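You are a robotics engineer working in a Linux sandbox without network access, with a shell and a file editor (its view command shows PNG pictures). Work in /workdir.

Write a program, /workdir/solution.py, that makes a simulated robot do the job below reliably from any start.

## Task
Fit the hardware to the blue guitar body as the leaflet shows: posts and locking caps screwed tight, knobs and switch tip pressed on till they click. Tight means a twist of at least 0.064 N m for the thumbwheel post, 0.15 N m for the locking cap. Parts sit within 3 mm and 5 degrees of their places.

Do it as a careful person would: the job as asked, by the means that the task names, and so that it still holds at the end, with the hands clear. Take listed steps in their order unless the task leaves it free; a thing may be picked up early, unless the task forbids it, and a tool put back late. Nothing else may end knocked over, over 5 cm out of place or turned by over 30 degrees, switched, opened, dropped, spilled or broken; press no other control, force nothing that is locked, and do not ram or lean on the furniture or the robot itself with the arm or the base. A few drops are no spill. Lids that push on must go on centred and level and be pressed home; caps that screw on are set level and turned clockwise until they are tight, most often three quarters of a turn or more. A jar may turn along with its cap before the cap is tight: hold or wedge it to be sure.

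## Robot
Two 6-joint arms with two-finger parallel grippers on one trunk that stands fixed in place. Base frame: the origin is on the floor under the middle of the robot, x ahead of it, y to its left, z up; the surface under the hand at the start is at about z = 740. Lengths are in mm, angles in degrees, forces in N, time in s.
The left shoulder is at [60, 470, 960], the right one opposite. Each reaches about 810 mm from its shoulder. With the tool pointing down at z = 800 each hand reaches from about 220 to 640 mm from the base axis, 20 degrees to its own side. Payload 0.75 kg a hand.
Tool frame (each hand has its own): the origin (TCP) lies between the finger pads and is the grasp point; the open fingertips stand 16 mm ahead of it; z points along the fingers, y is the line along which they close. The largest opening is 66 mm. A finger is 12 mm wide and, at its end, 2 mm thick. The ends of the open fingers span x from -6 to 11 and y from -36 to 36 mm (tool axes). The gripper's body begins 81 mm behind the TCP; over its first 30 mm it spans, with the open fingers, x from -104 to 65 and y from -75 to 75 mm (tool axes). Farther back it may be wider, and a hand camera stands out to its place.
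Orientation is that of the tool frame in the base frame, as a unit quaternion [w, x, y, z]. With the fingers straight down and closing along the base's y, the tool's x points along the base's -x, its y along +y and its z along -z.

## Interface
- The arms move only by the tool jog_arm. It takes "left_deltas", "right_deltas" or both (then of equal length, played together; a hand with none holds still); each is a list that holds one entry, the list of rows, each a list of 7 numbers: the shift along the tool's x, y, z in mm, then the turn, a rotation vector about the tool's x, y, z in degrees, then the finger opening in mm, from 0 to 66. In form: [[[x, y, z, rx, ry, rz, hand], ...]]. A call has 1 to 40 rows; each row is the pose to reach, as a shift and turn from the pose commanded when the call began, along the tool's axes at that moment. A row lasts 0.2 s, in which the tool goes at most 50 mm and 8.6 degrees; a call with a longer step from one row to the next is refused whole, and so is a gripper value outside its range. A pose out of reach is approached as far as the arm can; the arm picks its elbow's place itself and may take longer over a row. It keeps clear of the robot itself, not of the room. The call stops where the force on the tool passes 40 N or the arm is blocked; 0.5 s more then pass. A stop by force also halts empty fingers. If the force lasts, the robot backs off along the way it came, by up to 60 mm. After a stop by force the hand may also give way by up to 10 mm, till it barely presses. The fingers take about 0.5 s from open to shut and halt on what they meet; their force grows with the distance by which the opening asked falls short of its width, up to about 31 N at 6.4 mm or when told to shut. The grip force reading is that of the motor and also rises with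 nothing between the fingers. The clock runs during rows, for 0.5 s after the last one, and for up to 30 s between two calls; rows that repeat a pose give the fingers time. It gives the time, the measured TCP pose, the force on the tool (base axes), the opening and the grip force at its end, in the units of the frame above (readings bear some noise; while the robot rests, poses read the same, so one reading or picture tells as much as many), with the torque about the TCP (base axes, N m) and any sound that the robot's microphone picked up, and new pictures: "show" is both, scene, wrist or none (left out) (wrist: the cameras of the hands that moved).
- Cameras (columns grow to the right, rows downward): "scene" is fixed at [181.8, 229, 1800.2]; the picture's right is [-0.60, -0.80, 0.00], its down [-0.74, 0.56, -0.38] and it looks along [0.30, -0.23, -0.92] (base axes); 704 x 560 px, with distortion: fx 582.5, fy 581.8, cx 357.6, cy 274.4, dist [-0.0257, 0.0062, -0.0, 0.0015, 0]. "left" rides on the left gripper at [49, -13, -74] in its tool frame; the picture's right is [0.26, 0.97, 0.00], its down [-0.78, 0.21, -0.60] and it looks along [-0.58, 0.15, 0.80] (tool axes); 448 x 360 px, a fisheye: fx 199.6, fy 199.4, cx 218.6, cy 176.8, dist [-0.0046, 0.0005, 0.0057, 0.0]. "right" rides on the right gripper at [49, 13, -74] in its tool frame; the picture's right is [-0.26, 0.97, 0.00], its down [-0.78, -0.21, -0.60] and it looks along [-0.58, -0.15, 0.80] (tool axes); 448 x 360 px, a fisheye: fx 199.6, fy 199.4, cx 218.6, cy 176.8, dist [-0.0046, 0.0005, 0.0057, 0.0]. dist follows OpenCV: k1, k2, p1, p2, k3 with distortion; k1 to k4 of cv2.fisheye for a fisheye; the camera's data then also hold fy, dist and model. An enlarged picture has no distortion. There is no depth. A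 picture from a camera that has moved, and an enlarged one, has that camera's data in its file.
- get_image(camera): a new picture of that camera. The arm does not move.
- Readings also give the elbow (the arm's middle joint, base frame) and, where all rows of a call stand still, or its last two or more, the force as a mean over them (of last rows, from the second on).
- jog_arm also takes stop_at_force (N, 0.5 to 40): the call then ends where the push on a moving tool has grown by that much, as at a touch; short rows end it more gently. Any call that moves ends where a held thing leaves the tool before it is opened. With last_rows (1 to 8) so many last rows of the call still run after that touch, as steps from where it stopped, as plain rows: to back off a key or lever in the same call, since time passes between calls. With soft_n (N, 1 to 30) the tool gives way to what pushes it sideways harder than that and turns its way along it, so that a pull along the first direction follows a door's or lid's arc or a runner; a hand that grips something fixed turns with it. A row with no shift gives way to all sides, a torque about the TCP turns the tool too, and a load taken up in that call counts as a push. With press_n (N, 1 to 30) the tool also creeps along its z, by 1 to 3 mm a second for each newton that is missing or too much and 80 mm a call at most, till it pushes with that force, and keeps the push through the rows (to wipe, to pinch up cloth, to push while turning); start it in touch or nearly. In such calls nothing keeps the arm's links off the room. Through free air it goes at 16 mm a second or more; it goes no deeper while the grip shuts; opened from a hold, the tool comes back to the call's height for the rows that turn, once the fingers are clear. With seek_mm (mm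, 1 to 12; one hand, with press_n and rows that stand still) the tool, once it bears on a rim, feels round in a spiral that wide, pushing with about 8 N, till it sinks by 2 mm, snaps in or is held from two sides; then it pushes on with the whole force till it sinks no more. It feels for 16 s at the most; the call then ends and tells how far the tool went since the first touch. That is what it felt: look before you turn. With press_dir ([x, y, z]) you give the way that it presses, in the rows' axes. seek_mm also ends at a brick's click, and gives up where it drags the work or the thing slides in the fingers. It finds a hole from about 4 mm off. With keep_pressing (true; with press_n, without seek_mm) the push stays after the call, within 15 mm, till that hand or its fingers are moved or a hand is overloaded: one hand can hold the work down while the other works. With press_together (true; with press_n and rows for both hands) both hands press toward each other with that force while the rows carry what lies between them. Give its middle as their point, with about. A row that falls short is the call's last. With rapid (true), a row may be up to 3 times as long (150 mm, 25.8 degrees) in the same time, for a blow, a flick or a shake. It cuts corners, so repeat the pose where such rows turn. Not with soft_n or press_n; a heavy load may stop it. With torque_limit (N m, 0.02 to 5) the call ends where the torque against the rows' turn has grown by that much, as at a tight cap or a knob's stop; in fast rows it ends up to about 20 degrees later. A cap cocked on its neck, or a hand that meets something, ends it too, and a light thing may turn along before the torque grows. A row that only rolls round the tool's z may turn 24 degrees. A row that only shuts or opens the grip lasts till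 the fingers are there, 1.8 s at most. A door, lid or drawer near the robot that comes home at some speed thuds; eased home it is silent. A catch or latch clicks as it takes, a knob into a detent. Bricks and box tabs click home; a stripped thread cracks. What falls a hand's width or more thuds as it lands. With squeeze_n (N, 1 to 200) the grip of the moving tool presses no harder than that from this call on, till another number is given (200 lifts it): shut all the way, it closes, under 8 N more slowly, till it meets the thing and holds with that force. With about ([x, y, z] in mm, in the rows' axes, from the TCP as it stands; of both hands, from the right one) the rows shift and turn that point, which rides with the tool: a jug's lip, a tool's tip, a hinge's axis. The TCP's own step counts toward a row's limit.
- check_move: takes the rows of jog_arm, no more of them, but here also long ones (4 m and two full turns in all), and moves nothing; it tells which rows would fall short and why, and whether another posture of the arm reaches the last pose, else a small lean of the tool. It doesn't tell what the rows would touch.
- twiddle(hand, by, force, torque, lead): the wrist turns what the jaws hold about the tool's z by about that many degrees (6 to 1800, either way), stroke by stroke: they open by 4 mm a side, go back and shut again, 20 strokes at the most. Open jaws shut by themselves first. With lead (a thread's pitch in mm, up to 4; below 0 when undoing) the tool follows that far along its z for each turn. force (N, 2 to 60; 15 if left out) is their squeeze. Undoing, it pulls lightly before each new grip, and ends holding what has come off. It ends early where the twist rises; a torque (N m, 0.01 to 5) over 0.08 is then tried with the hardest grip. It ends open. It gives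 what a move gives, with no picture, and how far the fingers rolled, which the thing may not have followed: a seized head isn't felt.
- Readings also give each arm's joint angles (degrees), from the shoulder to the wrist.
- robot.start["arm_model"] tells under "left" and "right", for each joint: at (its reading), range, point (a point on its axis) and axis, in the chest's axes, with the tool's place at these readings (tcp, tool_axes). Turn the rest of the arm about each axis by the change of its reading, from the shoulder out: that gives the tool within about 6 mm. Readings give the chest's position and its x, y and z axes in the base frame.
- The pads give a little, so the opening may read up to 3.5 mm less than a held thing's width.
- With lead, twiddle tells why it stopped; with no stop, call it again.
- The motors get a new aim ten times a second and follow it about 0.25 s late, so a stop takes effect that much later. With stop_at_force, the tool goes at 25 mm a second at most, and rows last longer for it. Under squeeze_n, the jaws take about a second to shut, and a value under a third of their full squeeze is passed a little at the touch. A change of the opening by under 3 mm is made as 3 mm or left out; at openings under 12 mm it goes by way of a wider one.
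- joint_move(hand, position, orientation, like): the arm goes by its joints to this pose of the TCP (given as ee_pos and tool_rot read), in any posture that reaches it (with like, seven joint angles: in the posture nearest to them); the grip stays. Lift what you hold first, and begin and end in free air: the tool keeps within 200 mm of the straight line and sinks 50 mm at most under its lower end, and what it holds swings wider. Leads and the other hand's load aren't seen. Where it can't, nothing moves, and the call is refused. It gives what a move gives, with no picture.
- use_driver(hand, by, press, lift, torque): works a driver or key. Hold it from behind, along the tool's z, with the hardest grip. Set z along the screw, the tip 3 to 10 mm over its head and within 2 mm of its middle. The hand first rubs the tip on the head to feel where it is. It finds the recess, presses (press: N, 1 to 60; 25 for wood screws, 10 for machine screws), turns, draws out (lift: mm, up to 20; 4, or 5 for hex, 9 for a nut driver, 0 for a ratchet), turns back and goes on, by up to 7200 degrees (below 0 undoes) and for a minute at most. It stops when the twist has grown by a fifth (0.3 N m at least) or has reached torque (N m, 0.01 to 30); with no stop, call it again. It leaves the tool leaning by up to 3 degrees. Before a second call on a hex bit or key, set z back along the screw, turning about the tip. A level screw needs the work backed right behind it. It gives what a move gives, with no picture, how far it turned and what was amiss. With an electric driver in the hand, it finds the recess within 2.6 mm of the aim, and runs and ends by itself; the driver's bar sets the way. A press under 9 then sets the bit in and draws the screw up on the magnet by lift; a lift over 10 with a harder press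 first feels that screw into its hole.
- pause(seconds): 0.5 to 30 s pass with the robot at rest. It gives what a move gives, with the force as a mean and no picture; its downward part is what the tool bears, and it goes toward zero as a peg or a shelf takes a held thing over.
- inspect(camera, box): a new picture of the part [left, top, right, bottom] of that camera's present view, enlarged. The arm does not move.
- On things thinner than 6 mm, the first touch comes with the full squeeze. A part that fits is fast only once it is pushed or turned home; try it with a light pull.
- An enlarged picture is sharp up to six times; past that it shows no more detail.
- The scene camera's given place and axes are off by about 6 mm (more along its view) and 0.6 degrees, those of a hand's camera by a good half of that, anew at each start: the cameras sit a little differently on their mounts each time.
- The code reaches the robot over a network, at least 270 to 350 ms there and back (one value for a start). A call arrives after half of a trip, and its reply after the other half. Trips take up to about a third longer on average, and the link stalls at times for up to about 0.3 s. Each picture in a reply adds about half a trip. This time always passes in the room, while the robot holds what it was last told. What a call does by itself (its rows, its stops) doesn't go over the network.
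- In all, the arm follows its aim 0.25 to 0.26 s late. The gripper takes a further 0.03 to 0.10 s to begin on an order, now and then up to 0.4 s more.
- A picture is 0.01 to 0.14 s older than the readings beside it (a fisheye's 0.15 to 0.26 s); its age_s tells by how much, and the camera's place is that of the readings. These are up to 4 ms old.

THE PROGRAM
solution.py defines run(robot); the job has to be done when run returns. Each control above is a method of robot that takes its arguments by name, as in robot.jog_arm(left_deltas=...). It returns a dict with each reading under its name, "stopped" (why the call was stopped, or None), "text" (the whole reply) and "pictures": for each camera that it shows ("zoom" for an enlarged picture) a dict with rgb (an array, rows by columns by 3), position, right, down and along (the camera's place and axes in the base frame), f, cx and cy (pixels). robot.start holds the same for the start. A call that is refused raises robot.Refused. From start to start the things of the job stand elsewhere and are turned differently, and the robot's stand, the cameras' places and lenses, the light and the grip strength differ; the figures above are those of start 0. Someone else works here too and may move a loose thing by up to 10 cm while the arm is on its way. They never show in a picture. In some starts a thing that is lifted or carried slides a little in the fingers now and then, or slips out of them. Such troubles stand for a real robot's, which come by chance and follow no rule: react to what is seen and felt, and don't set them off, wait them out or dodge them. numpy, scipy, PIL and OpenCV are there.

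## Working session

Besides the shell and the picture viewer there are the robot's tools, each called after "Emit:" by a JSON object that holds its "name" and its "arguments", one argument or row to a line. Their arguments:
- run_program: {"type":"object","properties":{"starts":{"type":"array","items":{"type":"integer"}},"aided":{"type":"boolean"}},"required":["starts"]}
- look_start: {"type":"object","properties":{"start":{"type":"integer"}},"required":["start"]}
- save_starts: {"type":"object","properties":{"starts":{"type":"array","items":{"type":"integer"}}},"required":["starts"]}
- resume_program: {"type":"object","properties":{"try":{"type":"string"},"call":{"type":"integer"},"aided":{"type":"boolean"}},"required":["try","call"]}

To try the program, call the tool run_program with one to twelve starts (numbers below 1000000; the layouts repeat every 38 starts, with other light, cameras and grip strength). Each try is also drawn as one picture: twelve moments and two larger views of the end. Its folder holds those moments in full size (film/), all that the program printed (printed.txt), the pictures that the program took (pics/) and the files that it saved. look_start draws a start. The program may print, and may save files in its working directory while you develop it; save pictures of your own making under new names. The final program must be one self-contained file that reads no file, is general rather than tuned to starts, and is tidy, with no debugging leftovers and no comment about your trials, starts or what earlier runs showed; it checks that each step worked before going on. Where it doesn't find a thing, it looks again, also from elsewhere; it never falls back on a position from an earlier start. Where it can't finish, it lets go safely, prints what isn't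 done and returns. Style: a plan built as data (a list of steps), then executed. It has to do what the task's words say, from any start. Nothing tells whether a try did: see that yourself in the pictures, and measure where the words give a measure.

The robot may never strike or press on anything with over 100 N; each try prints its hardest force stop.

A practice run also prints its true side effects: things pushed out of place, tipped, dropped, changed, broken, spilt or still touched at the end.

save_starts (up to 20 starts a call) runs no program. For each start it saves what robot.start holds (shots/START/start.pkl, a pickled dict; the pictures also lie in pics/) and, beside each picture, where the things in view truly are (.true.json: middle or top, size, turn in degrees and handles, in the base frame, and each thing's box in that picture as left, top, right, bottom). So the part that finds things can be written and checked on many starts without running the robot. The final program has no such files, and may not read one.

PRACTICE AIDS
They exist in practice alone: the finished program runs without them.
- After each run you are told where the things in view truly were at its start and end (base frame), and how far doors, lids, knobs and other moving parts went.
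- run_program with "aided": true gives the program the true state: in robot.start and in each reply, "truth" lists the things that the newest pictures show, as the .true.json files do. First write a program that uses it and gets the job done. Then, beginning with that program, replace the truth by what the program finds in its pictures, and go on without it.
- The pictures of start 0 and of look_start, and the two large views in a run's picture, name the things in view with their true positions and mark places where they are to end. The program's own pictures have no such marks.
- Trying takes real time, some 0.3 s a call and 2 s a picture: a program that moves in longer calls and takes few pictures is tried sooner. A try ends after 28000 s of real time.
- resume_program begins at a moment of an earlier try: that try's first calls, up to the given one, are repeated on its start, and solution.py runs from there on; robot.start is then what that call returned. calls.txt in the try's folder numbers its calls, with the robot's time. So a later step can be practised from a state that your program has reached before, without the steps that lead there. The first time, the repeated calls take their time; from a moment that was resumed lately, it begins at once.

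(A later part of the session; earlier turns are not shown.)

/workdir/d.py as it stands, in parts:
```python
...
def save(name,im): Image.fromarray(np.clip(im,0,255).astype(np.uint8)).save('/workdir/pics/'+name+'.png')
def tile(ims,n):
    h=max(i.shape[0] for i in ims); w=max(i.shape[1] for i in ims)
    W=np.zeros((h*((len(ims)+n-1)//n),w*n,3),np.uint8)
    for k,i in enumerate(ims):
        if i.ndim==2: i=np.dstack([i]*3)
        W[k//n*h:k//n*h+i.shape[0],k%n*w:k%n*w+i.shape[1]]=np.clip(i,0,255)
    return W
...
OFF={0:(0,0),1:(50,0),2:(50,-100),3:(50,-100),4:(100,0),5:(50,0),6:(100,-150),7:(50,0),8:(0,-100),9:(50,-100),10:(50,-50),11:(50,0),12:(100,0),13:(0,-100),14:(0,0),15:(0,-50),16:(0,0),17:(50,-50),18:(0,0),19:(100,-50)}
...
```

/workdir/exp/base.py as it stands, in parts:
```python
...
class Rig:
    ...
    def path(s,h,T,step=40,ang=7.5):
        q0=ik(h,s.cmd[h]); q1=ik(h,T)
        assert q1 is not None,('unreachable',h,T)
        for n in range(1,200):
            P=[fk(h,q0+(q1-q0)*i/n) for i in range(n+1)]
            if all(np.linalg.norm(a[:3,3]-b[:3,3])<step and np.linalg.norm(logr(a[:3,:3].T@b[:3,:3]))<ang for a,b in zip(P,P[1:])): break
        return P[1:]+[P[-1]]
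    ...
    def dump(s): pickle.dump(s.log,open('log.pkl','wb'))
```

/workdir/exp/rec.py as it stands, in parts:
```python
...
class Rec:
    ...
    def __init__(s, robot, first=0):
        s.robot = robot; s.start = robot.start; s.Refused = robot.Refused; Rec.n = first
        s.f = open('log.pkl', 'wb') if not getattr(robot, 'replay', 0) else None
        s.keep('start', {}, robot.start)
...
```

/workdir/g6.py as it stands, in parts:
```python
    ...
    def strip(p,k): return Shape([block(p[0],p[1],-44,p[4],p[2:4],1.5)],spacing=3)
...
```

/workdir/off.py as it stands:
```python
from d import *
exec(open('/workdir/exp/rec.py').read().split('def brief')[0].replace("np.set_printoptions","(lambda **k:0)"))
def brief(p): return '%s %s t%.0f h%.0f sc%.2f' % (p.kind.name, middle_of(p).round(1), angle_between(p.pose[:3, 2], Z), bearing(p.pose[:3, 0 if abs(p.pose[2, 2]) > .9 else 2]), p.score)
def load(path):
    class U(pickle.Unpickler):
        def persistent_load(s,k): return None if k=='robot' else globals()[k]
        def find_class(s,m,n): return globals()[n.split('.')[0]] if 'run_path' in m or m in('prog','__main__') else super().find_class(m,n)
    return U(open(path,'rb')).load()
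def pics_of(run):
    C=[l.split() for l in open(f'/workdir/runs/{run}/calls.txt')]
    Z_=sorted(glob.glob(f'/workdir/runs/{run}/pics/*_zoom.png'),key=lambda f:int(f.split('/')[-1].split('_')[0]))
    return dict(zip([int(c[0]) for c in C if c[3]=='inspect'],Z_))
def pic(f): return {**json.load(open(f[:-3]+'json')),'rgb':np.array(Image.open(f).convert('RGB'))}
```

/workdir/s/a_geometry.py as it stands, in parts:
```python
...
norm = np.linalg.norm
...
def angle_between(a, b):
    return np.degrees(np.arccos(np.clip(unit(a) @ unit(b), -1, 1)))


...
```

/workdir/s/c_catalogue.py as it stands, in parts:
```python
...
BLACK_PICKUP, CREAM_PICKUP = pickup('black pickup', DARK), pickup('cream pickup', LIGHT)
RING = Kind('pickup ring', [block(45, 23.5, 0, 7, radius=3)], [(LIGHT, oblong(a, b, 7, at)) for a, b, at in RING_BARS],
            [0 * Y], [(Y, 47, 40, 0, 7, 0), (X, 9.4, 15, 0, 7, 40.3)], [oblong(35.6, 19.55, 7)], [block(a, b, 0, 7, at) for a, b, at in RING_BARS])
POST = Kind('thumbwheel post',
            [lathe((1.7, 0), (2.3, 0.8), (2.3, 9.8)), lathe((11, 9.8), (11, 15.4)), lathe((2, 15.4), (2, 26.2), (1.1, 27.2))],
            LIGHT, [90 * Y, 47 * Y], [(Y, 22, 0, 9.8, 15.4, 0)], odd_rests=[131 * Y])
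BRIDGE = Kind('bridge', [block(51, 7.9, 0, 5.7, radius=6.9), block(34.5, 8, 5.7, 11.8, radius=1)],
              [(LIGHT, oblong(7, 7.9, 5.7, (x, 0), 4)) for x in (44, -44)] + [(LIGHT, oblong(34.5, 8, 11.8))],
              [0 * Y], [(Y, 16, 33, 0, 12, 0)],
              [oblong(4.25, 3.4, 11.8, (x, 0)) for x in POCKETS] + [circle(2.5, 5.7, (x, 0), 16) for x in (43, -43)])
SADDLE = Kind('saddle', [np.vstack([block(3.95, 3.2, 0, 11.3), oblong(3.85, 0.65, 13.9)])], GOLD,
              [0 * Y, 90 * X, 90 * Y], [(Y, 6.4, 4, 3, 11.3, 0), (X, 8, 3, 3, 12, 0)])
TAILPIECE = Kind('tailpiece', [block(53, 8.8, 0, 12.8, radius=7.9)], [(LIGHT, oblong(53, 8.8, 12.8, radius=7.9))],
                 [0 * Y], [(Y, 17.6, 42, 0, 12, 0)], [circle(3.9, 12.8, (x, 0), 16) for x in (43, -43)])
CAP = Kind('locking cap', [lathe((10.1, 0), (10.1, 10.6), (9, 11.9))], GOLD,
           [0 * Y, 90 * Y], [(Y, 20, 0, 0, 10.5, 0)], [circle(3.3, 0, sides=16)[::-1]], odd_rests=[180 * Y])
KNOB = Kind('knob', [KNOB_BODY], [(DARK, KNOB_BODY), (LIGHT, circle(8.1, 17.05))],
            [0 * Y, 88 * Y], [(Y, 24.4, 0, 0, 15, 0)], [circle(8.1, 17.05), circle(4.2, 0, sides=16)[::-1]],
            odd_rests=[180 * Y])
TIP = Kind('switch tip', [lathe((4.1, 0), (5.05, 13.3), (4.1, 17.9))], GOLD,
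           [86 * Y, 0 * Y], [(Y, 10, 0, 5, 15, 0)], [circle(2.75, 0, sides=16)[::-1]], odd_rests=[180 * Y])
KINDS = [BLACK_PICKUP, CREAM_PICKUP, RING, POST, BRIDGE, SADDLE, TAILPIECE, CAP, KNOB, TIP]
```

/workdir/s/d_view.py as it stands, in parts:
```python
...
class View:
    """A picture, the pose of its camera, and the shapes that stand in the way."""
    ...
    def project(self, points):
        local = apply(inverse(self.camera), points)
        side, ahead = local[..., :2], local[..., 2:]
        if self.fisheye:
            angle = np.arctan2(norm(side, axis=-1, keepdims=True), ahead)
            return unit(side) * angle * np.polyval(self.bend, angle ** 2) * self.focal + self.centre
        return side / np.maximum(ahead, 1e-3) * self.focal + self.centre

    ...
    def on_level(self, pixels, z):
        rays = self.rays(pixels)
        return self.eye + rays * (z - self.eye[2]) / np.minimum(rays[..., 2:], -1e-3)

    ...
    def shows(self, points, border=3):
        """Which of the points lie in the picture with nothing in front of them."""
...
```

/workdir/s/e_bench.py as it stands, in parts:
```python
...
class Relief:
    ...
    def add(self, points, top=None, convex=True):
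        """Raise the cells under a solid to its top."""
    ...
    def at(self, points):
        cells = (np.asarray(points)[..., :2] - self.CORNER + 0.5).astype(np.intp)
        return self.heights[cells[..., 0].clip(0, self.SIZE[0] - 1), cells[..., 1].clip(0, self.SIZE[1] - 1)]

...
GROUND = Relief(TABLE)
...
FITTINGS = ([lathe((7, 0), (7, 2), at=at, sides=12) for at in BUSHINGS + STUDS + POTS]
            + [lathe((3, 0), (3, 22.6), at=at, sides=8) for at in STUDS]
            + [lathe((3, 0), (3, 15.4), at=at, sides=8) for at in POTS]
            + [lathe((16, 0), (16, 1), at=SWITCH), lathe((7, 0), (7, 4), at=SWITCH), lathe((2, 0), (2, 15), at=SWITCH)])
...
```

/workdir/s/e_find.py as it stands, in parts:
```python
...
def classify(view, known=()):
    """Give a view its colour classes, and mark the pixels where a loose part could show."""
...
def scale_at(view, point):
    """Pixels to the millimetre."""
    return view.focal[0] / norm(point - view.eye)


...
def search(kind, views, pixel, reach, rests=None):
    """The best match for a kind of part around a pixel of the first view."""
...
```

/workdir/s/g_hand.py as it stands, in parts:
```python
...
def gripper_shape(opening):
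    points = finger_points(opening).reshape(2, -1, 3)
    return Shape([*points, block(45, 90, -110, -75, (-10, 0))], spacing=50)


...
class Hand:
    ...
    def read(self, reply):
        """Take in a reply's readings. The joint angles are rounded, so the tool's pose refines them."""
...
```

```bash
cd /workdir; sed -i "s/if not getattr(robot, 'replay', 0) else None/if type(robot).__name__ != 'Replay' else None/" exp/rec.py; cat > lg.py <<'E'
import sys,re
for run in sys.argv[2:]:
    print('==',run)
    for l in open(f'/workdir/runs/{run}/dev.txt'):
        if re.search(sys.argv[1],l): print(re.sub(r'\[ ','[',re.sub(r' +',' ',l.rstrip()))[:200].replace('thumbwheel ','').replace('locking ',''))
E
cat > st.py <<'E'
import sys,re
for run in sys.argv[1:]:
    print('==',run); L=open(f'/workdir/runs/{run}/dev.txt').read().splitlines(); out=[]
    for i,l in enumerate(L):
        if 'turned lag' in l:
            m=re.search(r'T \[(.*?)\]',l); t=m.group(1).split(',')[2]; z=re.findall(r'\(\[(.*?)\], (\d+), (.*?)\)',L[i+1]); j=re.search(r'lag \[(.*?)\]',l).group(1).split()[5]
            out.append('%s|%s|%s'%(t.strip(),j,' '.join(a.split(',')[2].strip()[:-2]+'/'+c[:-2] for a,b,c in z)))
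        elif re.search('stroke|squeeze|inserted|SOUND|STOP|let go',l):
            if out: print('   ','  '.join(out)); out=[]
            print(re.sub(' +',' ',l)[:150])
E
python3 st.py 009_start{16,10,5,18}
```

```text
== 009_start16
[62 159] squeeze [8, 1300]
[75 187] let go []
[99 239] inserted [-1.02 0.31 -0.3 0.17 -0.41 0.96] z -9.7
[102 242] let go [([535.0, 38.0, 800.0], 0, -137.0)]
[102 242] stroke right 70 lean 40 tips [43.24 45.7 4.45]
    0.0|0.18|800/156  0.05|0.65|800/87  0.04|-0.08|800/23  0.08|0.16|800/-45  0.07|0.19|800/-113  0.08|-0.28|799/179  0.05|-0.27|799/113  0.04|0.39|799/45  0.02|-0.11|799/-24  0.06|0.27|799/-90  0.06|0.14|799/-159  0.08|0.14|798/136  0.09|0.18|798/67  0.04|0.17|798/1  0.08|-0.5|798/-68  0.06|-0.53|798/-136  0.08|0.17|798/159  0.06|-0.09|798/91
[241 526] let go [([535.0, 38.0, 798.0], 0, 91.0)]
[241 526] squeeze [16, 1300]
== 009_start10
[64 169] squeeze [200, 1300]
[81 202] let go []
[98 234] inserted [ 0.33 -0.27 3.29 -0.81 -0.18 0.09] z -5.9
[101 237] let go [([535.0, -12.0, 800.0], 0, -142.0)]
[101 237] stroke right 85 lean 30 tips [43.31 45. 3.91]
    0.05|0.07|800/132  0.04|0.08|800/46  0.04|-0.2|800/-40  0.02|0.08|800/-127  0.04|0.15|799/148  0.05|0.06|799/62  0.05|-0.17|799/-23  0.03|0.17|799/-106  0.04|-0.02|799/169  0.1|-0.04|798/83  0.04|-0.05|798/-3  0.03|-0.13|798/-87  0.06|0.24|798/-172  0.06|0.09|798/103  0.08|0.25|797/17
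[210 477] let go [([535.0, -13.0, 797.0], 0, 17.0)]
[210 477] squeeze [20, 1300]
[238 526] let go [([535.0, -13.0, 797.0], 0, 17.0)]
== 009_start5
[75 186] let go [([353.0, -69.0, 755.0], 0, 180.0)]
[98 229] inserted [ 0.34 0.02 -0.12 0.22 0.5 -0.14] z 2.4
[101 232] let go [([492.0, 86.0, 801.0], 0, -90.0)]
[101 232] squeeze [200, 1300]
[117 273] let go [([355.0, -27.0, 755.0], 0, -161.0)]
[139 312] inserted [ 1.36 -0.78 2.09 0.18 -0.34 0.15] z 18.4
[142 315] let go [([535.0, 86.0, 818.0], 0, 165.0)]
[142 315] stroke left 130 lean 20 tips [44.59 92.69 19.94]
    0.03|0.29|818/36  0.06|0.2|817/-94  0.06|-0.12|817/136  0.08|0.22|817/7  0.06|0.12|816/-124  0.04|0.15|816/106  0.05|0.39|815/-23  0.1|-0.04|815/-153  0.06|0.12|815/77  -0.01|0.26|814/-52
[226 507] let go [([535.0, 86.0, 814.0], 0, -51.0)]
[226 507] squeeze [200, 1300]
[247 550] inserted [ 0.4 0.29 2.88 0.37 -0.31 0.3 ] z 16.9
[250 554] let go [([535.0, 86.0, 814.0], 0, -51.0), ([449.0, 86.0, 818.0], 0, 113.0)]
[250 554] stroke right 80 lean 40 tips [-43.45 93.73 19.11]
    0.06|0.11|814/-51 818/31  0.09|-0.25|814/-51 818/-50  0.05|-0.28|814/-51 817/-132  0.06|0.03|814/-51 817/146  0.1|0.45|814/-51 817/65  0.08|-0.26|814/-51 817/-16  0.08|-0.01|814/-51 816/-97  0.09|0.28|814/-51 816/-176  0.07|-0.15|814/-51 816/103  0.06|0.46|814/-52 816/22  0.06|-0.05|814/-52 815/-57  0.07|0.47|814/-52 815/-138  0.08|0.23|814/-52 815/142  0.1|0.37|814/-52 815/62  0.1|0.05|814/-52 815/-17  0.03|0.54|814/-52 814/-99
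[355 774] let go [([536.0, 87.0, 814.0], 0, -52.0), ([450.0, 87.0, 814.0], 0, -99.0)]
== 009_start18
[74 182] let go [([302.0, -70.0, 755.0], 0, 0.0)]
[104 237] inserted [ 0.97 -0.89 0.87 0.83 0.4 -0.94] z 2.7
[107 240] let go [([442.0, 86.0, 801.0], 0, 90.0)]
[107 240] squeeze [16, 1300]
[137 297] inserted [ 0.34 0.24 2.9 0.34 -0.85 0.38] z 18.4
[140 300] let go [([485.0, 86.0, 818.0], 0, 102.0)]
[140 300] stroke right 75 lean 45 tips [42.7 94.21 21.01]
    0.07|-0.35|818/27  0.06|-0.28|818/-45  0.09|0.46|817/-121  0.06|0.22|817/164  0.04|0.35|817/90  0.06|0.36|817/15  0.09|0.17|817/-58  0.07|0.28|816/-133  0.1|-0.5|816/152  0.08|0.86|816/76  0.09|0.02|816/3  0.08|0.14|815/-72  0.05|0.3|815/-139  0.08|0.14|815/145  0.04|0.08|815/74  -0.05|-0.14|815/7  0.06|0.61|814/-71
[288 591] let go [([485.0, 86.0, 814.0], 0, -71.0)]
[288 591] squeeze [200, 1300]
[308 630] inserted [ 0.31 0.26 3.03 0.56 -0.43 -0.32] z 17.6
[311 634] let go [([485.0, 86.0, 814.0], 0, -71.0), ([399.0, 86.0, 818.0], 0, 146.0)]
[311 634] stroke right 95 lean 30 tips [-43.51 93.77 19.02]
    0.03|0.05|814/-71 818/50  0.07|0.5|814/-72 817/-50  0.05|0.21|814/-72 817/-145  0.04|0.36|814/-72 817/121  0.03|0.11|814/-72 817/26  0.05|0.24|814/-72 816/-69  0.08|0.34|814/-72 816/-165  0.06|0.27|814/-72 816/100  -0.06|-0.3|814/-72 816/6  0.07|0.25|814/-71 815/-89  0.06|-0.03|814/-71 815/175  0.07|-0.06|814/-71 815/79  0.03|-0.07|814/-71 815/-16  0.08|-0.02|814/-71 814/-111
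[434 889] let go [([485.0, 86.0, 814.0], 0, -71.0), ([399.0, 86.0, 814.0], 0, -111.0)]
```

```bash
cd /workdir; python3 lg.py "again|plan|STEP|STOP|SOUND|cpu" 009_start{1,6,7,2,4,10,16} | cut -c1-170; python3 lg.py "cpu \S+ \[|tailp|leaflet" 009_start{12,5,18,11}
```

```text
== 009_start1
[57 156] cpu 39.944130064999996 ['bla', 'bri', 'cre', 'kno', 'kno', 'kno', 'loc', 'loc', 'pic', 'pic', 'sad', 'sad', 'sad', 'sad', 'sad', 'sad', 'swi', 'tai', 'thu'] 19
[57 156] STEP post at 43, 44
[57 156] plan post [7.2 -349.4 -32.8] t89 h-74 sc0.47 right final lean 52 -38 tips [2.5 0. 12.63] open 28.0
[59 166] again None
[65 172] plan post [25.1 -273.9 -32.9] t89 h104 sc0.49 right via post [-74. -214. -33.4] t47 h-150 sc0.49 lean 21 -21 tips [-4.62 0. 10.69] open 28.0
[67 183] again post [26.5 -275.7 -33.2] t89 h-74 sc0.40 [1.33 -1.87 -0.26]
[67 183] plan post [26.5 -275.7 -33.2] t89 h-74 sc0.40 right final lean 52 -38 tips [2.5 0. 12.63] open 28.0
[69 192] again None
[75 195] plan post [5.3 -350.2 -33.3] t91 h-74 sc0.55 right final lean 53 -38 tips [-2.5 0. 12.63] open 28.0
[77 205] again None
[81 210] plan post [5.1 -351.3 -33.1] t91 h-75 sc0.51 right final lean 53 -38 tips [2.5 0. 12.63] open 28.0
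[83 217] again None
[83 217] cpu 51.270618964
== 009_start6
[57 155] cpu 34.680946501 ['bri', 'cre', 'kno', 'loc', 'loc', 'pic', 'pic', 'sad', 'sad', 'sad', 'sad', 'sad', 'sad', 'swi', 'tai', 'thu', 'thu', 'thu'] 18
[57 155] STEP post at 43, 44
[57 155] plan post [-116.6 -313. -33.4] t91 h-158 sc0.47 right via post [-74. -222. -33.4] t47 h60 sc0.47 lean 8 -36 tips [2.97 0. 12.21] open 28.0
[59 162] again post [-117.6 -313.6 -33.4] t92 h-158 sc0.46 [-0.93 -0.57 -0.04]
[73 187] again None
[73 187] plan post [-160.9 -298.8 -41.7] t138 h79 sc0.63 right via post [-74. -222. -33.] t90 h-90 sc0.63 lean 18 -30 tips [-2.3 0. 11.62] open 28.0
[75 193] again None
[75 193] plan post [-120.9 -361.3 -32.9] t89 h-45 sc0.50 right final lean 52 -38 tips [-2.5 0. 12.63] open 28.0
[78 204] again None
[86 208] plan post [-77.6 -219.5 -33.5] t49 h63 sc0.56 right final lean -19 30 tips [-2.48 0. 12.3 ] open 28.0
[88 220] again None
[88 220] plan post [-121.1 -360. -33.6] t91 h-45 sc0.46 right final lean 54 -38 tips [-2.5 0. 12.63] open 28.0
[90 226] again None
[90 226] cpu 42.928150737
== 009_start7
[59 154] cpu 37.443881903 ['bri', 'cre', 'cre', 'kno', 'kno', 'kno', 'loc', 'loc', 'pic', 'pic', 'sad', 'sad', 'sad', 'sad', 'sad', 'sad', 'swi', 'tai', 'thu', 'thu'] 20
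[59 154] STEP knob at -92, 18
[59 154] plan knob [-119.7 -319.4 -36.2] t0 h1 sc0.65 right final lean 15 15 tips [-0.78 0. 4.6 ] open 30.4
[61 160] again knob [-120.4 -319.2 -36.6] t1 h1 sc0.67 [-0.73 0.18 -0.47]
[108 236] SOUND heard: snap
[112 243] STEP knob at -108, 72
[112 243] plan knob [132.8 -335.3 -36.1] t0 h4 sc0.71 right final lean 23 23 tips [1.15 0. 4.73] open 30.4
[114 248] again knob [131. -335.9 -36.8] t1 h6 sc0.71 [-1.86 -0.63 -0.7 ]
[137 287] SOUND heard: snap
[141 293] STEP knob at -92, 128
[141 293] plan knob [64.5 -447.9 -40.5] t88 h-83 sc0.63 right final lean 43 -45 tips [-3.54 0. 3.96] open 30.4
[143 299] again None
[150 307] plan knob [62.9 -447.4 -41.2] t89 h-84 sc0.70 right final lean 44 -45 tips [-3.54 0. 3.96] open 30.4
[152 313] again None
[157 322] STOPPED stopped in row 5 (right hand): the force on the tool passed its limit at 40 N (the readings are from after the stop); the commanded pose is now the meas
[186 354] plan knob [64.8 -449.5 -41.2] t88 h-83 sc0.64 right final lean 43 -45 tips [-3.54 0. 3.96] open 30.4
[188 368] again None
[194 372] plan knob [63. -447.1 -40.3] t88 h96 sc0.47 right final lean 43 -45 tips [3.54 0. 3.96] open 30.4
[196 384] again knob [63.2 -449.4 -42.9] t88 h-84 sc0.63 [0.22 -2.35 -2.59]
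[196 384] plan knob [63.2 -449.4 -42.9] t88 h-84 sc0.63 right final lean 43 -45 tips [-3.54 0. 3.96] open 30.4
[198 394] again None
[198 394] cpu 54.232922178
== 009_start2
[61 161] cpu 45.050146850999994 ['bri', 'cre', 'cre', 'kno', 'kno', 'kno', 'loc', 'loc', 'pic', 'pic', 'sad', 'sad', 'sad', 'sad', 'sad', 'sad', 'swi', 'tai', 'thu', 'thu
[61 161] STEP knob at -92, 18
[61 161] plan knob [-104.3 -314.6 -35.8] t1 h2 sc0.68 right final lean 1 0 tips [0. 0. 2.5] open 30.4
[63 170] again knob [-105.9 -314.4 -35.8] t0 h6 sc0.63 [-1.62 0.24 0.05]
[82 200] SOUND heard: snap
[86 205] STEP knob at -108, 72
[86 205] plan knob [-142.4 -361.7 -36.2] t1 h-0 sc0.67 right final lean 1 0 tips [0. 0. 2.5] open 30.4
[88 210] again None
[88 210] plan knob [-57.4 -449.9 -45.1] t1 h1 sc0.65 right final lean 1 0 tips [0. 0. 2.5] open 30.4
[90 214] again knob [-58.5 -449.9 -44.1] t0 h-1 sc0.67 [-1.07 0.05 0.99]
[132 284] SOUND heard: snap
[136 289] STEP switch tip at 78, -144
[136 289] plan switch tip [251.9 -244. -48.2] t86 h-12 sc0.83 right via switch tip [-74. -222. -39.3] t86 h120 sc0.83 lean 49 49 tips [0.35 0. 12.47] open 16.0
[138 295] again switch tip [251.6 -247.3 -47.5] t86 h-11 sc0.78 [-0.26 -3.29 0.75]
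[154 324] again switch tip [-76. -222.1 -40. ] t88 h121 sc0.82 [-0.37 0.04 -1.95]
[154 324] plan switch tip [-76. -222.1 -40. ] t88 h121 sc0.82 right final lean 28 -60 tips [-0.3 0. 7.52] open 16.0
[156 333] again switch tip [-75.9 -223.7 -39.6] t86 h121 sc0.85 [0.12 -1.59 0.43]
[200 405] STOPPED stopped in row 4 (right hand): the force on the tool passed its limit at 45 N (the readings are from after the stop); the commanded pose is now the meas
[202 408] STOPPED stopped in row 5 (right hand): the force on the tool passed its limit at 53 N (the readings are from after the stop); the commanded pose is now the meas
[204 410] STOPPED stopped in row 4 (right hand): the force on the tool passed its limit at 55 N (the readings are from after the stop); the commanded pose is now the meas
[209 416] cpu 50.841663818
== 009_start4
[57 157] cpu 42.640712089000004 ['bla', 'cre', 'kno', 'kno', 'loc', 'loc', 'pic', 'pic', 'sad', 'sad', 'sad', 'sad', 'sad', 'sad', 'swi', 'tai', 'tai', 'thu'] 18
[57 157] STEP black pickup at 0, 0
[57 157] plan black pickup [74.9 387.3 -31.1] t0 h61 sc0.65 left final lean -37 -38 tips [3.41 0. 21.16] open 44.0
[60 168] again None
[161 349] cpu 103.13251619799999
== 009_start10
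[64 169] cpu 46.825142723 ['bla', 'cre', 'kno', 'kno', 'kno', 'loc', 'loc', 'pic', 'pic', 'sad', 'sad', 'sad', 'sad', 'sad', 'sad', 'swi', 'tai', 'thu', 'thu'] 19
[64 169] STEP post at 43, 44
[64 169] plan post [118.9 -285.1 -33. ] t90 h136 sc0.59 right via post [-74. -222. -33.4] t47 h-150 sc0.59 lean 15 -28 tips [-2.9 0. 11.82] open 28.0
[66 176] again post [118.2 -286. -33.9] t91 h137 sc0.41 [-0.72 -0.89 -0.87]
[82 202] again post [-75.4 -222.4 -33.2] t47 h-150 sc0.41 [-0.36 0.42 2.94]
[82 202] plan post [-75.4 -222.4 -33.2] t47 h-150 sc0.41 right final lean 9 -38 tips [-2.5 0. 12.63] open 28.0
[84 207] again post [-75. -222.6 -34.3] t48 h-149 sc0.59 [0.47 -0.22 -1.13]
[210 477] STEP post at -43, 44
[210 477] plan post [10.4 -306.3 -33.4] t47 h-103 sc0.54 right via post [-74. -222. -33.4] t47 h150 sc0.54 lean -28 -28 tips [-2.38 0. 9.89] open 28.0
[212 482] again None
[223 494] plan post [6.4 -306.6 -33.3] t47 h-145 sc0.45 right via post [-74. -222. -33.4] t47 h150 sc0.45 lean -13 -13 tips [-1.6 0. 9.37] open 28.0
[225 503] again post [7.4 -306.3 -33.4] t47 h-137 sc0.47 [1.03 0.28 -0.1 ]
[239 526] again None
[248 537] plan post [-77.6 -224.1 -34.1] t131 h-30 sc0.51 right via post [-74. -222. -33.4] t47 h120 sc0.51 lean -41 43 tips [-3. 0. 12.6] open 28.0
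[250 548] again None
[357 760] cpu 148.572286239
== 009_start16
[62 159] cpu 38.938663107 ['bri', 'cre', 'cre', 'kno', 'kno', 'kno', 'loc', 'loc', 'pic', 'pic', 'sad', 'sad', 'sad', 'sad', 'sad', 'sad', 'swi', 'tai', 'thu', 'thu'] 20
[62 159] STEP post at 43, 44
[62 159] plan post [41.6 -310.2 -33.3] t91 h121 sc0.50 right via post [-2. -382. -33.4] t47 h180 sc0.50 lean 23 -21 tips [-4.62 0. 10.69] open 28.0
[64 167] again post [40.5 -311.2 -33.9] t92 h123 sc0.49 [-1.13 -1. -0.58]
[76 187] again post [-2.2 -381.6 -34.3] t47 h176 sc0.59 [-0.08 0.97 0.38]
[76 187] plan post [-155.9 -265. -33.1] t91 h-32 sc0.62 right via post [-74. -206. -33.4] t47 h-150 sc0.62 lean 23 -21 tips [-4.62 0. 10.69] open 28.0
[78 195] again None
[78 195] plan post [-2.2 -381.6 -34.3] t47 h176 sc0.59 right final lean 10 -38 tips [-2.5 0. 12.63] open 28.0
[80 202] again post [-1.6 -381.7 -35. ] t48 h175 sc0.70 [0.56 -0.1 -0.77]
[241 526] STEP post at -43, 44
[345 719] cpu 107.503344404
== 009_start12
[23 88] leaflet [264. 66.] -9.0 0.8
[42 132] found tailpiece [95. -357.9 -37.6] t0 h0 sc0.78
[51 144] found tailpiece [204.3 -298. -46.6] t0 h114 sc0.52
[56 149] cpu 33.72745242 ['cre', 'cre', 'kno', 'kno', 'kno', 'loc', 'loc', 'pic', 'pic', 'sad', 'sad', 'sad', 'sad', 'sad', 'sad', 'swi', 'tai', 'tai', 'thu', 'thu'] 20
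[56 149] STEP tailpiece at 0, 92
== 009_start5
[22 83] leaflet [237. -27.] -3.0 0.8
[51 142] found tailpiece [119.9 -370.7 -37.8] t0 h51 sc0.86
[60 152] cpu 43.392540798 ['bri', 'cre', 'cre', 'kno', 'kno', 'kno', 'loc', 'loc', 'pic', 'pic', 'sad', 'sad', 'sad', 'sad', 'sad', 'sad', 'swi', 'tai', 'thu', 'thu'] 20
[60 152] STEP tailpiece at 0, 92
[60 152] plan tailpiece [119.9 -370.7 -37.8] t0 h51 sc0.86 right via tailpiece [-138. -62. -37.6] t0 h-90 sc0.86 lean 7 8 tips [-0.39 0. 3.03] open 23.6
[62 163] again tailpiece [119.6 -369.2 -38.3] t1 h51 sc0.84 [-0.33 1.56 -0.5 ]
[76 186] again tailpiece [-139.8 -62.6 -37.9] t0 h90 sc0.66 [-1.18 -0.15 -0.3 ]
[76 186] plan tailpiece [-139.8 -62.6 -37.9] t0 h90 sc0.66 left final lean 22 23 tips [-0.57 0. 4.61] open 23.6
[79 197] again tailpiece [-137.8 -62.7 -38.1] t0 h90 sc0.79 [1.97 -0.18 -0.16]
== 009_start18
[24 94] leaflet [249. -12.] -3.0 0.79
[47 134] found tailpiece [167.4 -342.1 -46.4] t0 h105 sc0.65
[59 146] cpu 31.818610225999997 ['bla', 'bri', 'cre', 'kno', 'kno', 'kno', 'loc', 'loc', 'pic', 'pic', 'sad', 'sad', 'sad', 'sad', 'sad', 'swi', 'tai', 'thu', 'thu'] 19
[59 146] STEP tailpiece at 0, 92
[59 146] plan tailpiece [167.4 -342.1 -46.4] t0 h105 sc0.65 right via tailpiece [-138. -62. -37.6] t0 h90 sc0.65 lean -0 0 tips [0. 0. 7.5] open 23.6
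[61 156] again tailpiece [165.7 -351.1 -38.3] t1 h105 sc0.77 [-1.63 -9.03 8.04]
[75 182] again tailpiece [-140. -63.7 -37.3] t0 h90 sc0.81 [-0.01 0.24 -0.49]
[75 182] plan tailpiece [-140. -63.7 -37.3] t0 h90 sc0.81 left final lean 15 15 tips [-0.78 0. 3.1 ] open 23.6
[78 192] again tailpiece [-139.1 -66.2 -37.5] t1 h91 sc0.82 [0.91 -2.47 -0.18]
== 009_start11
[22 85] leaflet [252. -3.] 0.0 0.81
[42 124] found tailpiece [-160.9 -350.2 -37.3] t1 h75 sc0.89
[58 142] cpu 30.130454981 ['bla', 'bri', 'cre', 'kno', 'kno', 'kno', 'loc', 'loc', 'pic', 'pic', 'sad', 'sad', 'sad', 'sad', 'sad', 'sad', 'swi', 'tai', 'thu', 'thu'] 20
```

```bash
cd /workdir; cat >> off.py <<'E'
def stream(f):
    L=[]
    if os.path.exists(f):
        with open(f,'rb') as h:
            while True:
                try: L.append(pickle.load(h))
                except EOFError: break
    return L
class Run:
    def __init__(s,run):
        s.run=run; s.P=pics_of(run); s.S={r[0]:r for r in stream(f'/workdir/runs/{run}/seen.pkl')}; s.F=stream(f'/workdir/runs/{run}/fits.pkl')
    def view(s,n,known=None):
        _,side,cam,tool,tint,w,o,scr=s.S[n]
        v=View(pic(s.P[n]),cam,[(gripper_shape(w),tool,.5 if o<w else 2)]+[(eval(k),T,m) for k,T,m in scr if k],tint); v.tool=tool; v.n=n; v.side=side; v.run=s.run
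        if known is not None: classify(v,known)
        return v
def small(im,n=300): return cv2.resize(np.clip(im,0,255).astype(np.uint8),(n,n),interpolation=cv2.INTER_AREA)
def cls(v): return v.classes*255*(.4+.6*v.free[...,None])+30*v.free[...,None]
def label(im,t): cv2.putText(im,t,(3,14),0,.42,(0,0,0),3); cv2.putText(im,t,(3,14),0,.42,(255,255,255),1); return im
E
cat > h5.py <<'E'
from off import *
ims=[]
for run,ns in {'1':(59,69,77),'6':(73,75,88),'7':(143,152,198),'2':(88,),'4':(60,),'10':(212,239,250),'16':(78,)}.items():
    R=Run('009_start'+run)
    for n in ns:
        v=R.view(n,FITTINGS); ims+=[label(small(v.rgb),f'{run}:{n} tint {v.tint:.2f}'),small(cls(v))]
save('a',tile(ims,6))
E
python3 h5.py
```

```text
(no output)
```

View /workdir/pics/a.png

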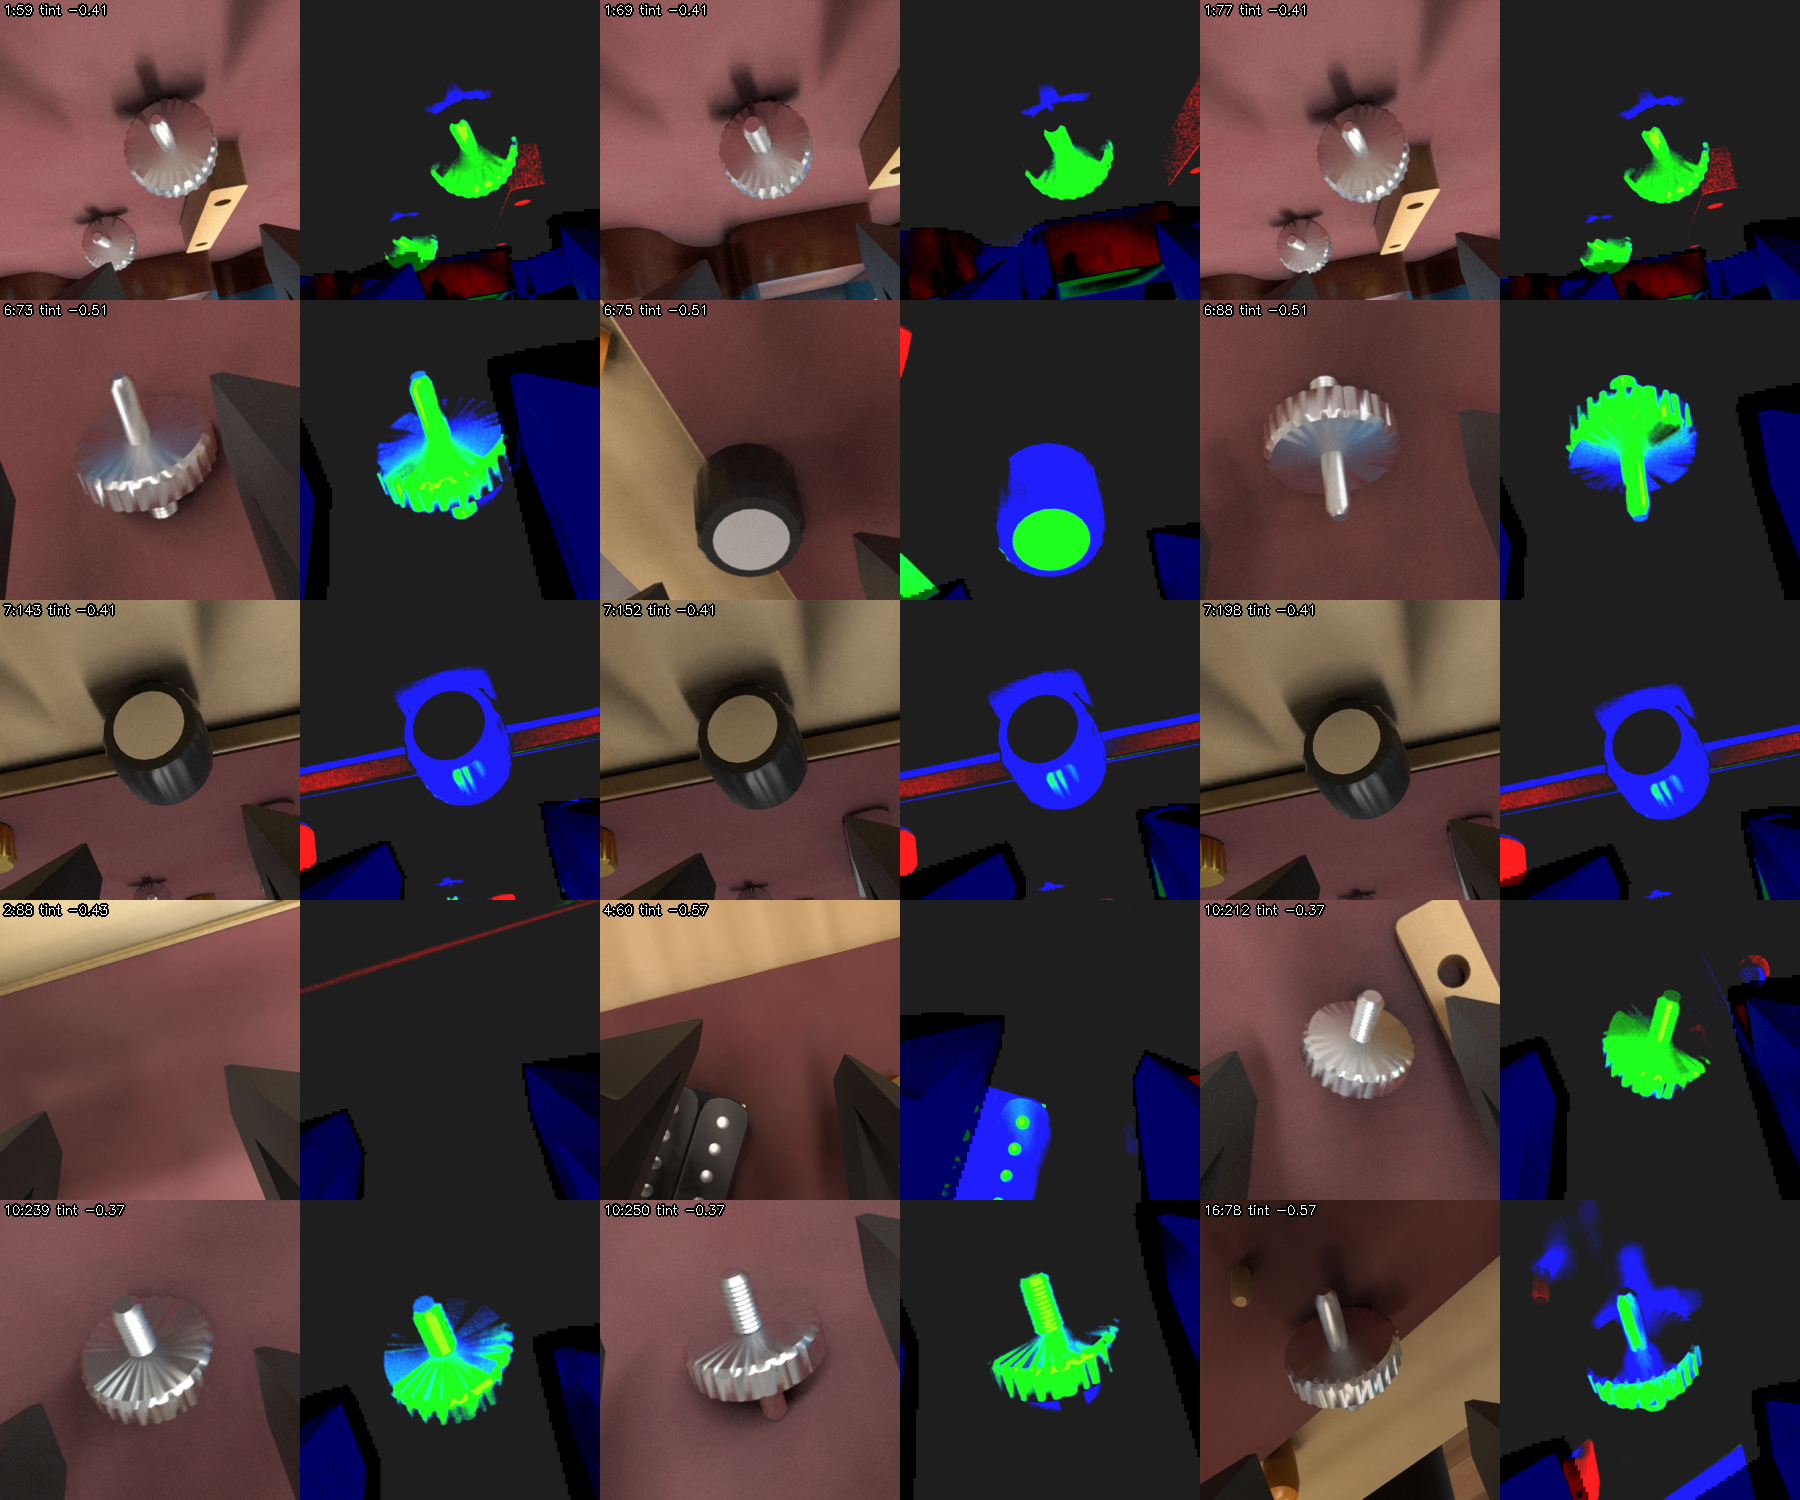

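```bash
cd /workdir; python3 - <<'E'
import json
t=json.load(open('shots/6/pics/000_scene.true.json'))
print(type(t), len(t)); L=t if isinstance(t,list) else t['things']
for x in L[:1]+[x for x in L if 'post' in x['name']]: print(x)
E
python3 lg.py "found" 009_start{6,7,4} | cut -c1-90
```

```text
<class 'dict'> 2
{'name': 'black humbucker pickup', 'centre': [616.0, 250.0, 762.0], 'size': [38.0, 70.0, 27.0], 'yaw': -128.0, 'tilt': 0, 'foot_top_z': [749.0, 776.0], 'box': [138, 388, 185, 444]}
{'name': 'thumbwheel post', 'centre': [423.0, -470.0, 760.0], 'size': [22.0, 22.0, 27.0], 'yaw': 31.0, 'tilt': 90, 'foot_top_z': [749.0, 771.0], 'box': [479, 258, 492, 269]}
{'name': 'thumbwheel post', 'centre': [418.0, -518.0, 760.0], 'size': [22.0, 22.0, 27.0], 'yaw': 65.0, 'tilt': 90, 'foot_top_z': [749.0, 771.0], 'box': [488, 252, 499, 263]}
== 009_start6
[25 98] found pickup ring [-20. 257.9 -39.7] t0 h176 sc0.69
[27 98] found saddle [-89.7 309.8 -37. ] t0 h104 sc0.76
[28 98] found saddle [-121.9 334.2 -32.8] t1 h-1 sc0.69
[29 98] found saddle [-30. 321.1 -37. ] t0 h110 sc0.76
[31 108] found cream pickup [80.4 263.6 -29.8] t1 h177 sc0.71
[31 108] found pickup ring [-32. 401.5 -39.8] t1 h44 sc0.80
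[35 108] found saddle [164.2 331.1 -37. ] t0 h91 sc0.76
[36 108] found saddle [35.7 345.9 -37. ] t0 h44 sc0.72
[40 126] found saddle [163.5 383.2 -37. ] t0 h170 sc0.73
[43 136] found bridge [56. -332.8 -38. ] t0 h128 sc0.62
[44 136] found post [-160.9 -298.8 -41.7] t138 h79 sc0.63
[44 136] found switch tip [-178.5 -258.6 -48.4] t86 h127 sc0.72
[46 136] found post [-116.6 -313. -33.4] t91 h-158 sc0.47
[47 136] found post [-120.9 -361.3 -32.9] t89 h-45 sc0.50
[48 136] found cap [-36.3 -416.3 -38.1] t0 h-1 sc0.68
[50 136] found knob [49.6 -442. -40. ] t80 h-53 sc0.50
[52 150] found tailpiece [158.5 -349.6 -37.6] t0 h44 sc0.75
[57 155] found cap [167.1 -272.8 -38.1] t0 h-1 sc0.69
[82 208] found post [-121.1 -360. -33.6] t91 h-45 sc0.46
[86 208] found post [-77.6 -219.5 -33.5] t49 h63 sc0.56
== 009_start7
[25 96] found pickup ring [-40.4 282.5 -40. ] t0 h109 sc0.76
[25 96] found pickup ring [-18.5 382. -40.2] t0 h0 sc0.77
[26 96] found saddle [-154.2 270.7 -37.1] t0 h60 sc0.72
[29 96] found saddle [-82.9 354.6 -37.1] t0 h29 sc0.62
[32 107] found saddle [27.7 236.4 -37.1] t0 h155 sc0.75
[36 107] found saddle [56. 324.9 -37. ] t0 h71 sc0.77
[36 107] found saddle [29.6 328.8 -37. ] t0 h5 sc0.73
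[37 107] found saddle [198.2 347.5 -46. ] t0 h83 sc0.71
[41 126] found cream pickup [169.9 274.7 -30.1] t1 h118 sc0.67
[41 126] found cream pickup [105. 380.7 -30.7] t0 h0 sc0.74
[44 135] found tailpiece [24. -341. -37.6] t0 h97 sc0.75
[45 135] found post [-135.8 -359.3 -32.5] t89 h80 sc0.56
[46 135] found knob [-119.7 -319.4 -36.2] t0 h1 sc0.65
[47 135] found switch tip [-21.9 -331. -39.7] t87 h-31 sc0.68
[49 135] found knob [64.5 -447.9 -40.5] t88 h-83 sc0.63
[54 145] found cap [65. -250. -38.5] t0 h0 sc0.74
[55 145] found post [87.7 -312.4 -32.8] t89 h84 sc0.50
[56 145] found knob [132.8 -335.3 -36.1] t0 h4 sc0.71
[57 145] found cap [128.7 -415.9 -38. ] t0 h0 sc0.70
[59 154] found bridge [184.6 -269.4 -39.8] t9 h137 sc0.63
[149 307] found knob [62.9 -447.4 -41.2] t89 h-84 sc0.70
[186 354] found knob [64.8 -449.5 -41.2] t88 h-83 sc0.64
[192 372] found knob [63. -447.1 -40.3] t88 h96 sc0.47
== 009_start4
[24 91] found pickup ring [2.7 265.1 -40.5] t1 h142 sc0.61
[25 91] found saddle [-99.8 274.6 -37.1] t0 h108 sc0.76
[25 91] found saddle [-146.9 259.3 -37.1] t0 h169 sc0.74
[25 91] found saddle [-153.1 308.5 -37. ] t0 h103 sc0.75
[29 91] found saddle [-43.9 370.5 -37.1] t0 h138 sc0.63
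[30 91] found saddle [-83. 395.3 -37.1] t0 h24 sc0.65
[32 108] found cream pickup [143.6 274.5 -30.5] t1 h106 sc0.74
[32 108] found black pickup [74.9 387.3 -31.1] t0 h61 sc0.65
[36 108] found saddle [130.8 360.1 -37.1] t0 h13 sc0.76
[39 127] found pickup ring [196.1 357.1 -42.7] t7 h173 sc0.66
[43 137] found cap [-184.4 -393.5 -42.8] t90 h-178 sc0.77
[44 137] found post [-159.5 -311.8 -42.4] t40 h-146 sc0.65
[46 137] found knob [-81.6 -396.7 -36.1] t0 h3 sc0.70
[47 137] found switch tip [-46.4 -317.5 -39.8] t87 h7 sc0.69
[48 137] found knob [37. -341.1 -36.2] t0 h-1 sc0.74
[51 150] found tailpiece [147. -373.2 -37.7] t0 h112 sc0.79
[51 150] found tailpiece [129.9 -270.3 -39.7] t10 h174 sc0.64
[57 157] found cap [179.5 -218.9 -43.1] t90 h-92 sc0.57
[62 171] found cream pickup [29.2 351.1 -31.3] t1 h56 sc0.72
[85 210] found post [-102.6 -273.7 -33. ] t89 h-3 sc0.48
[89 217] found post [80.2 -360. -33.2] t90 h-1 sc0.46
[136 294] found knob [-159.4 -318.8 -36.1] t0 h2 sc0.56
```

```bash
cd /workdir; cat > bm.py <<'E'
from off import *
import re
NAMES={'black humbucker':BLACK_PICKUP,'cream':CREAM_PICKUP,'ring':RING,'bridge':BRIDGE,'saddle':SADDLE,'tailpiece':TAILPIECE,'post':POST,'cap':CAP,'knob':KNOB,'tip':TIP}
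def truth(s):
    t=json.load(open(f'/workdir/shots/{s}/pics/000_scene.true.json')); L=[v for v in t.values() if isinstance(v,list)][0]
    o=np.array([441.5+OFF[s][0],-6+OFF[s][1],792.7])
    return [(next(k for n,k in NAMES.items() if n in x['name']),np.array(x['centre'])-o,x['tilt'],x['yaw']) for x in L if any(n in x['name'] for n in NAMES) and 'knob' not in x['name']]
def items(runs=None):
    out=[]
    for run in runs or sorted(os.path.basename(r) for r in glob.glob('/workdir/runs/009_*')):
        s=int(run.split('start')[1]); T=truth(s); txt=open(f'/workdir/runs/{run}/dev.txt').read(); R=Run(run)
        for m in re.finditer(r'found (knob|switch tip|thumbwheel post) \[(.*?)\] t(\d+) h(\S+) sc(\S+)',txt):
            p=np.array(m[2].split(),float); k=TIP if 'tip' in m[1] else KNOB
            if all(norm((p-t[1])[:2])>14 for t in T) and not ('post' in m[1] and (p[0]>-150)): T.append((k,p,int(m[3]) if 'post' not in m[1] else 0,None))
        picks=[(int(m[1]),np.array(m[2].split(),float)) for m in re.finditer(r'\[(\d+) \d+\] plan .*? \[(.*?)\]',txt)]
        grabs=[int(m[1]) for m in re.finditer(r'\[(\d+) \d+\]   measure ',txt)]
        for k,p,tilt,yaw in T:
            mine=[n for n,q in picks if norm((p-q)[:2])<14]; end=1e9
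            for n in mine:
                nxt=min([a for a,q in picks if a>n]+[1e9])
                if any(n<g<nxt for g in grabs) or (s,k) in((4,BLACK_PICKUP),) or (s==2 and k is KNOB and p[0]<-140) or (s==10 and k is POST and p[0]<50): end=min(end,n+3*any(n<g<nxt for g in grabs))
            for n in R.S:
                if n<end and n in R.P:
                    cam=R.S[n][2]; d=norm(cam[:3,3]-p)
                    if d<420 and angle_between(cam[:3,3]-p,Z)<80 and (p-cam[:3,3])@cam[:3,2]>20: out.append((run,n,KINDS.index(k),p,tilt,yaw))
    res=[]; last=None
    for it in sorted(out,key=lambda i:i[:2]):
        if it[:2]!=last: v=RUN(it[0]).view(it[1]); last=it[:2]
        k=KINDS[it[2]]; pts=it[3]+np.array([[1,0,0],[-1,0,0],[0,1,0],[0,-1,0],[0,0,0]])*k.radius*.85
        if v.shows(pts).all() and not (GROUND.at(v.on_level(v.project(pts),0))==0).any(): res.append(it+(scale_at(v,it[3]),angle_between(v.eye-it[3],Z)))
    return res
RUN=functools.cache(Run)
if __name__=='__main__':
    I=items(); pickle.dump(I,open('bm.pkl','wb'))
    for j,k in enumerate(KINDS): print(k.name,sum(i[2]==j for i in I),len({(i[0],tuple(i[3])) for i in I if i[2]==j}))
E
python3 bm.py; cat > h6.py <<'E'
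from bm import *
I=pickle.load(open('bm.pkl','rb')); ims=[]
def crop(v,p,r,im,n=150):
    c=v.project(p); h=r*scale_at(v,p); M=np.array([[2*h/n,0,c[0]-h],[0,2*h/n,c[1]-h]]); return cv2.warpAffine(np.clip(im,0,255).astype(np.uint8),M,(n,n),flags=cv2.WARP_INVERSE_MAP|cv2.INTER_LINEAR)
if __name__=='__main__':
  for j in map(int,sys.argv[1:]):
    seen=set()
    for run,n,k,p,tilt,yaw,sc,sl in I:
        if k==j and run not in seen:
            seen.add(run); v=RUN(run).view(n,FITTINGS); r=KINDS[k].radius*1.3
            ims+=[label(crop(v,p,r,v.rgb),f'{run[9:]}:{n} {sl:.0f}'),crop(v,p,r,cls(v))]
  save('a',tile(ims,12))
E
python3 h6.py 0 1 4 6
```

```text
black pickup 24 10
cream pickup 28 12
pickup ring 63 22
thumbwheel post 158 24
bridge 32 11
saddle 441 72
tailpiece 43 12
locking cap 128 24
knob 226 35
switch tip 76 12
```

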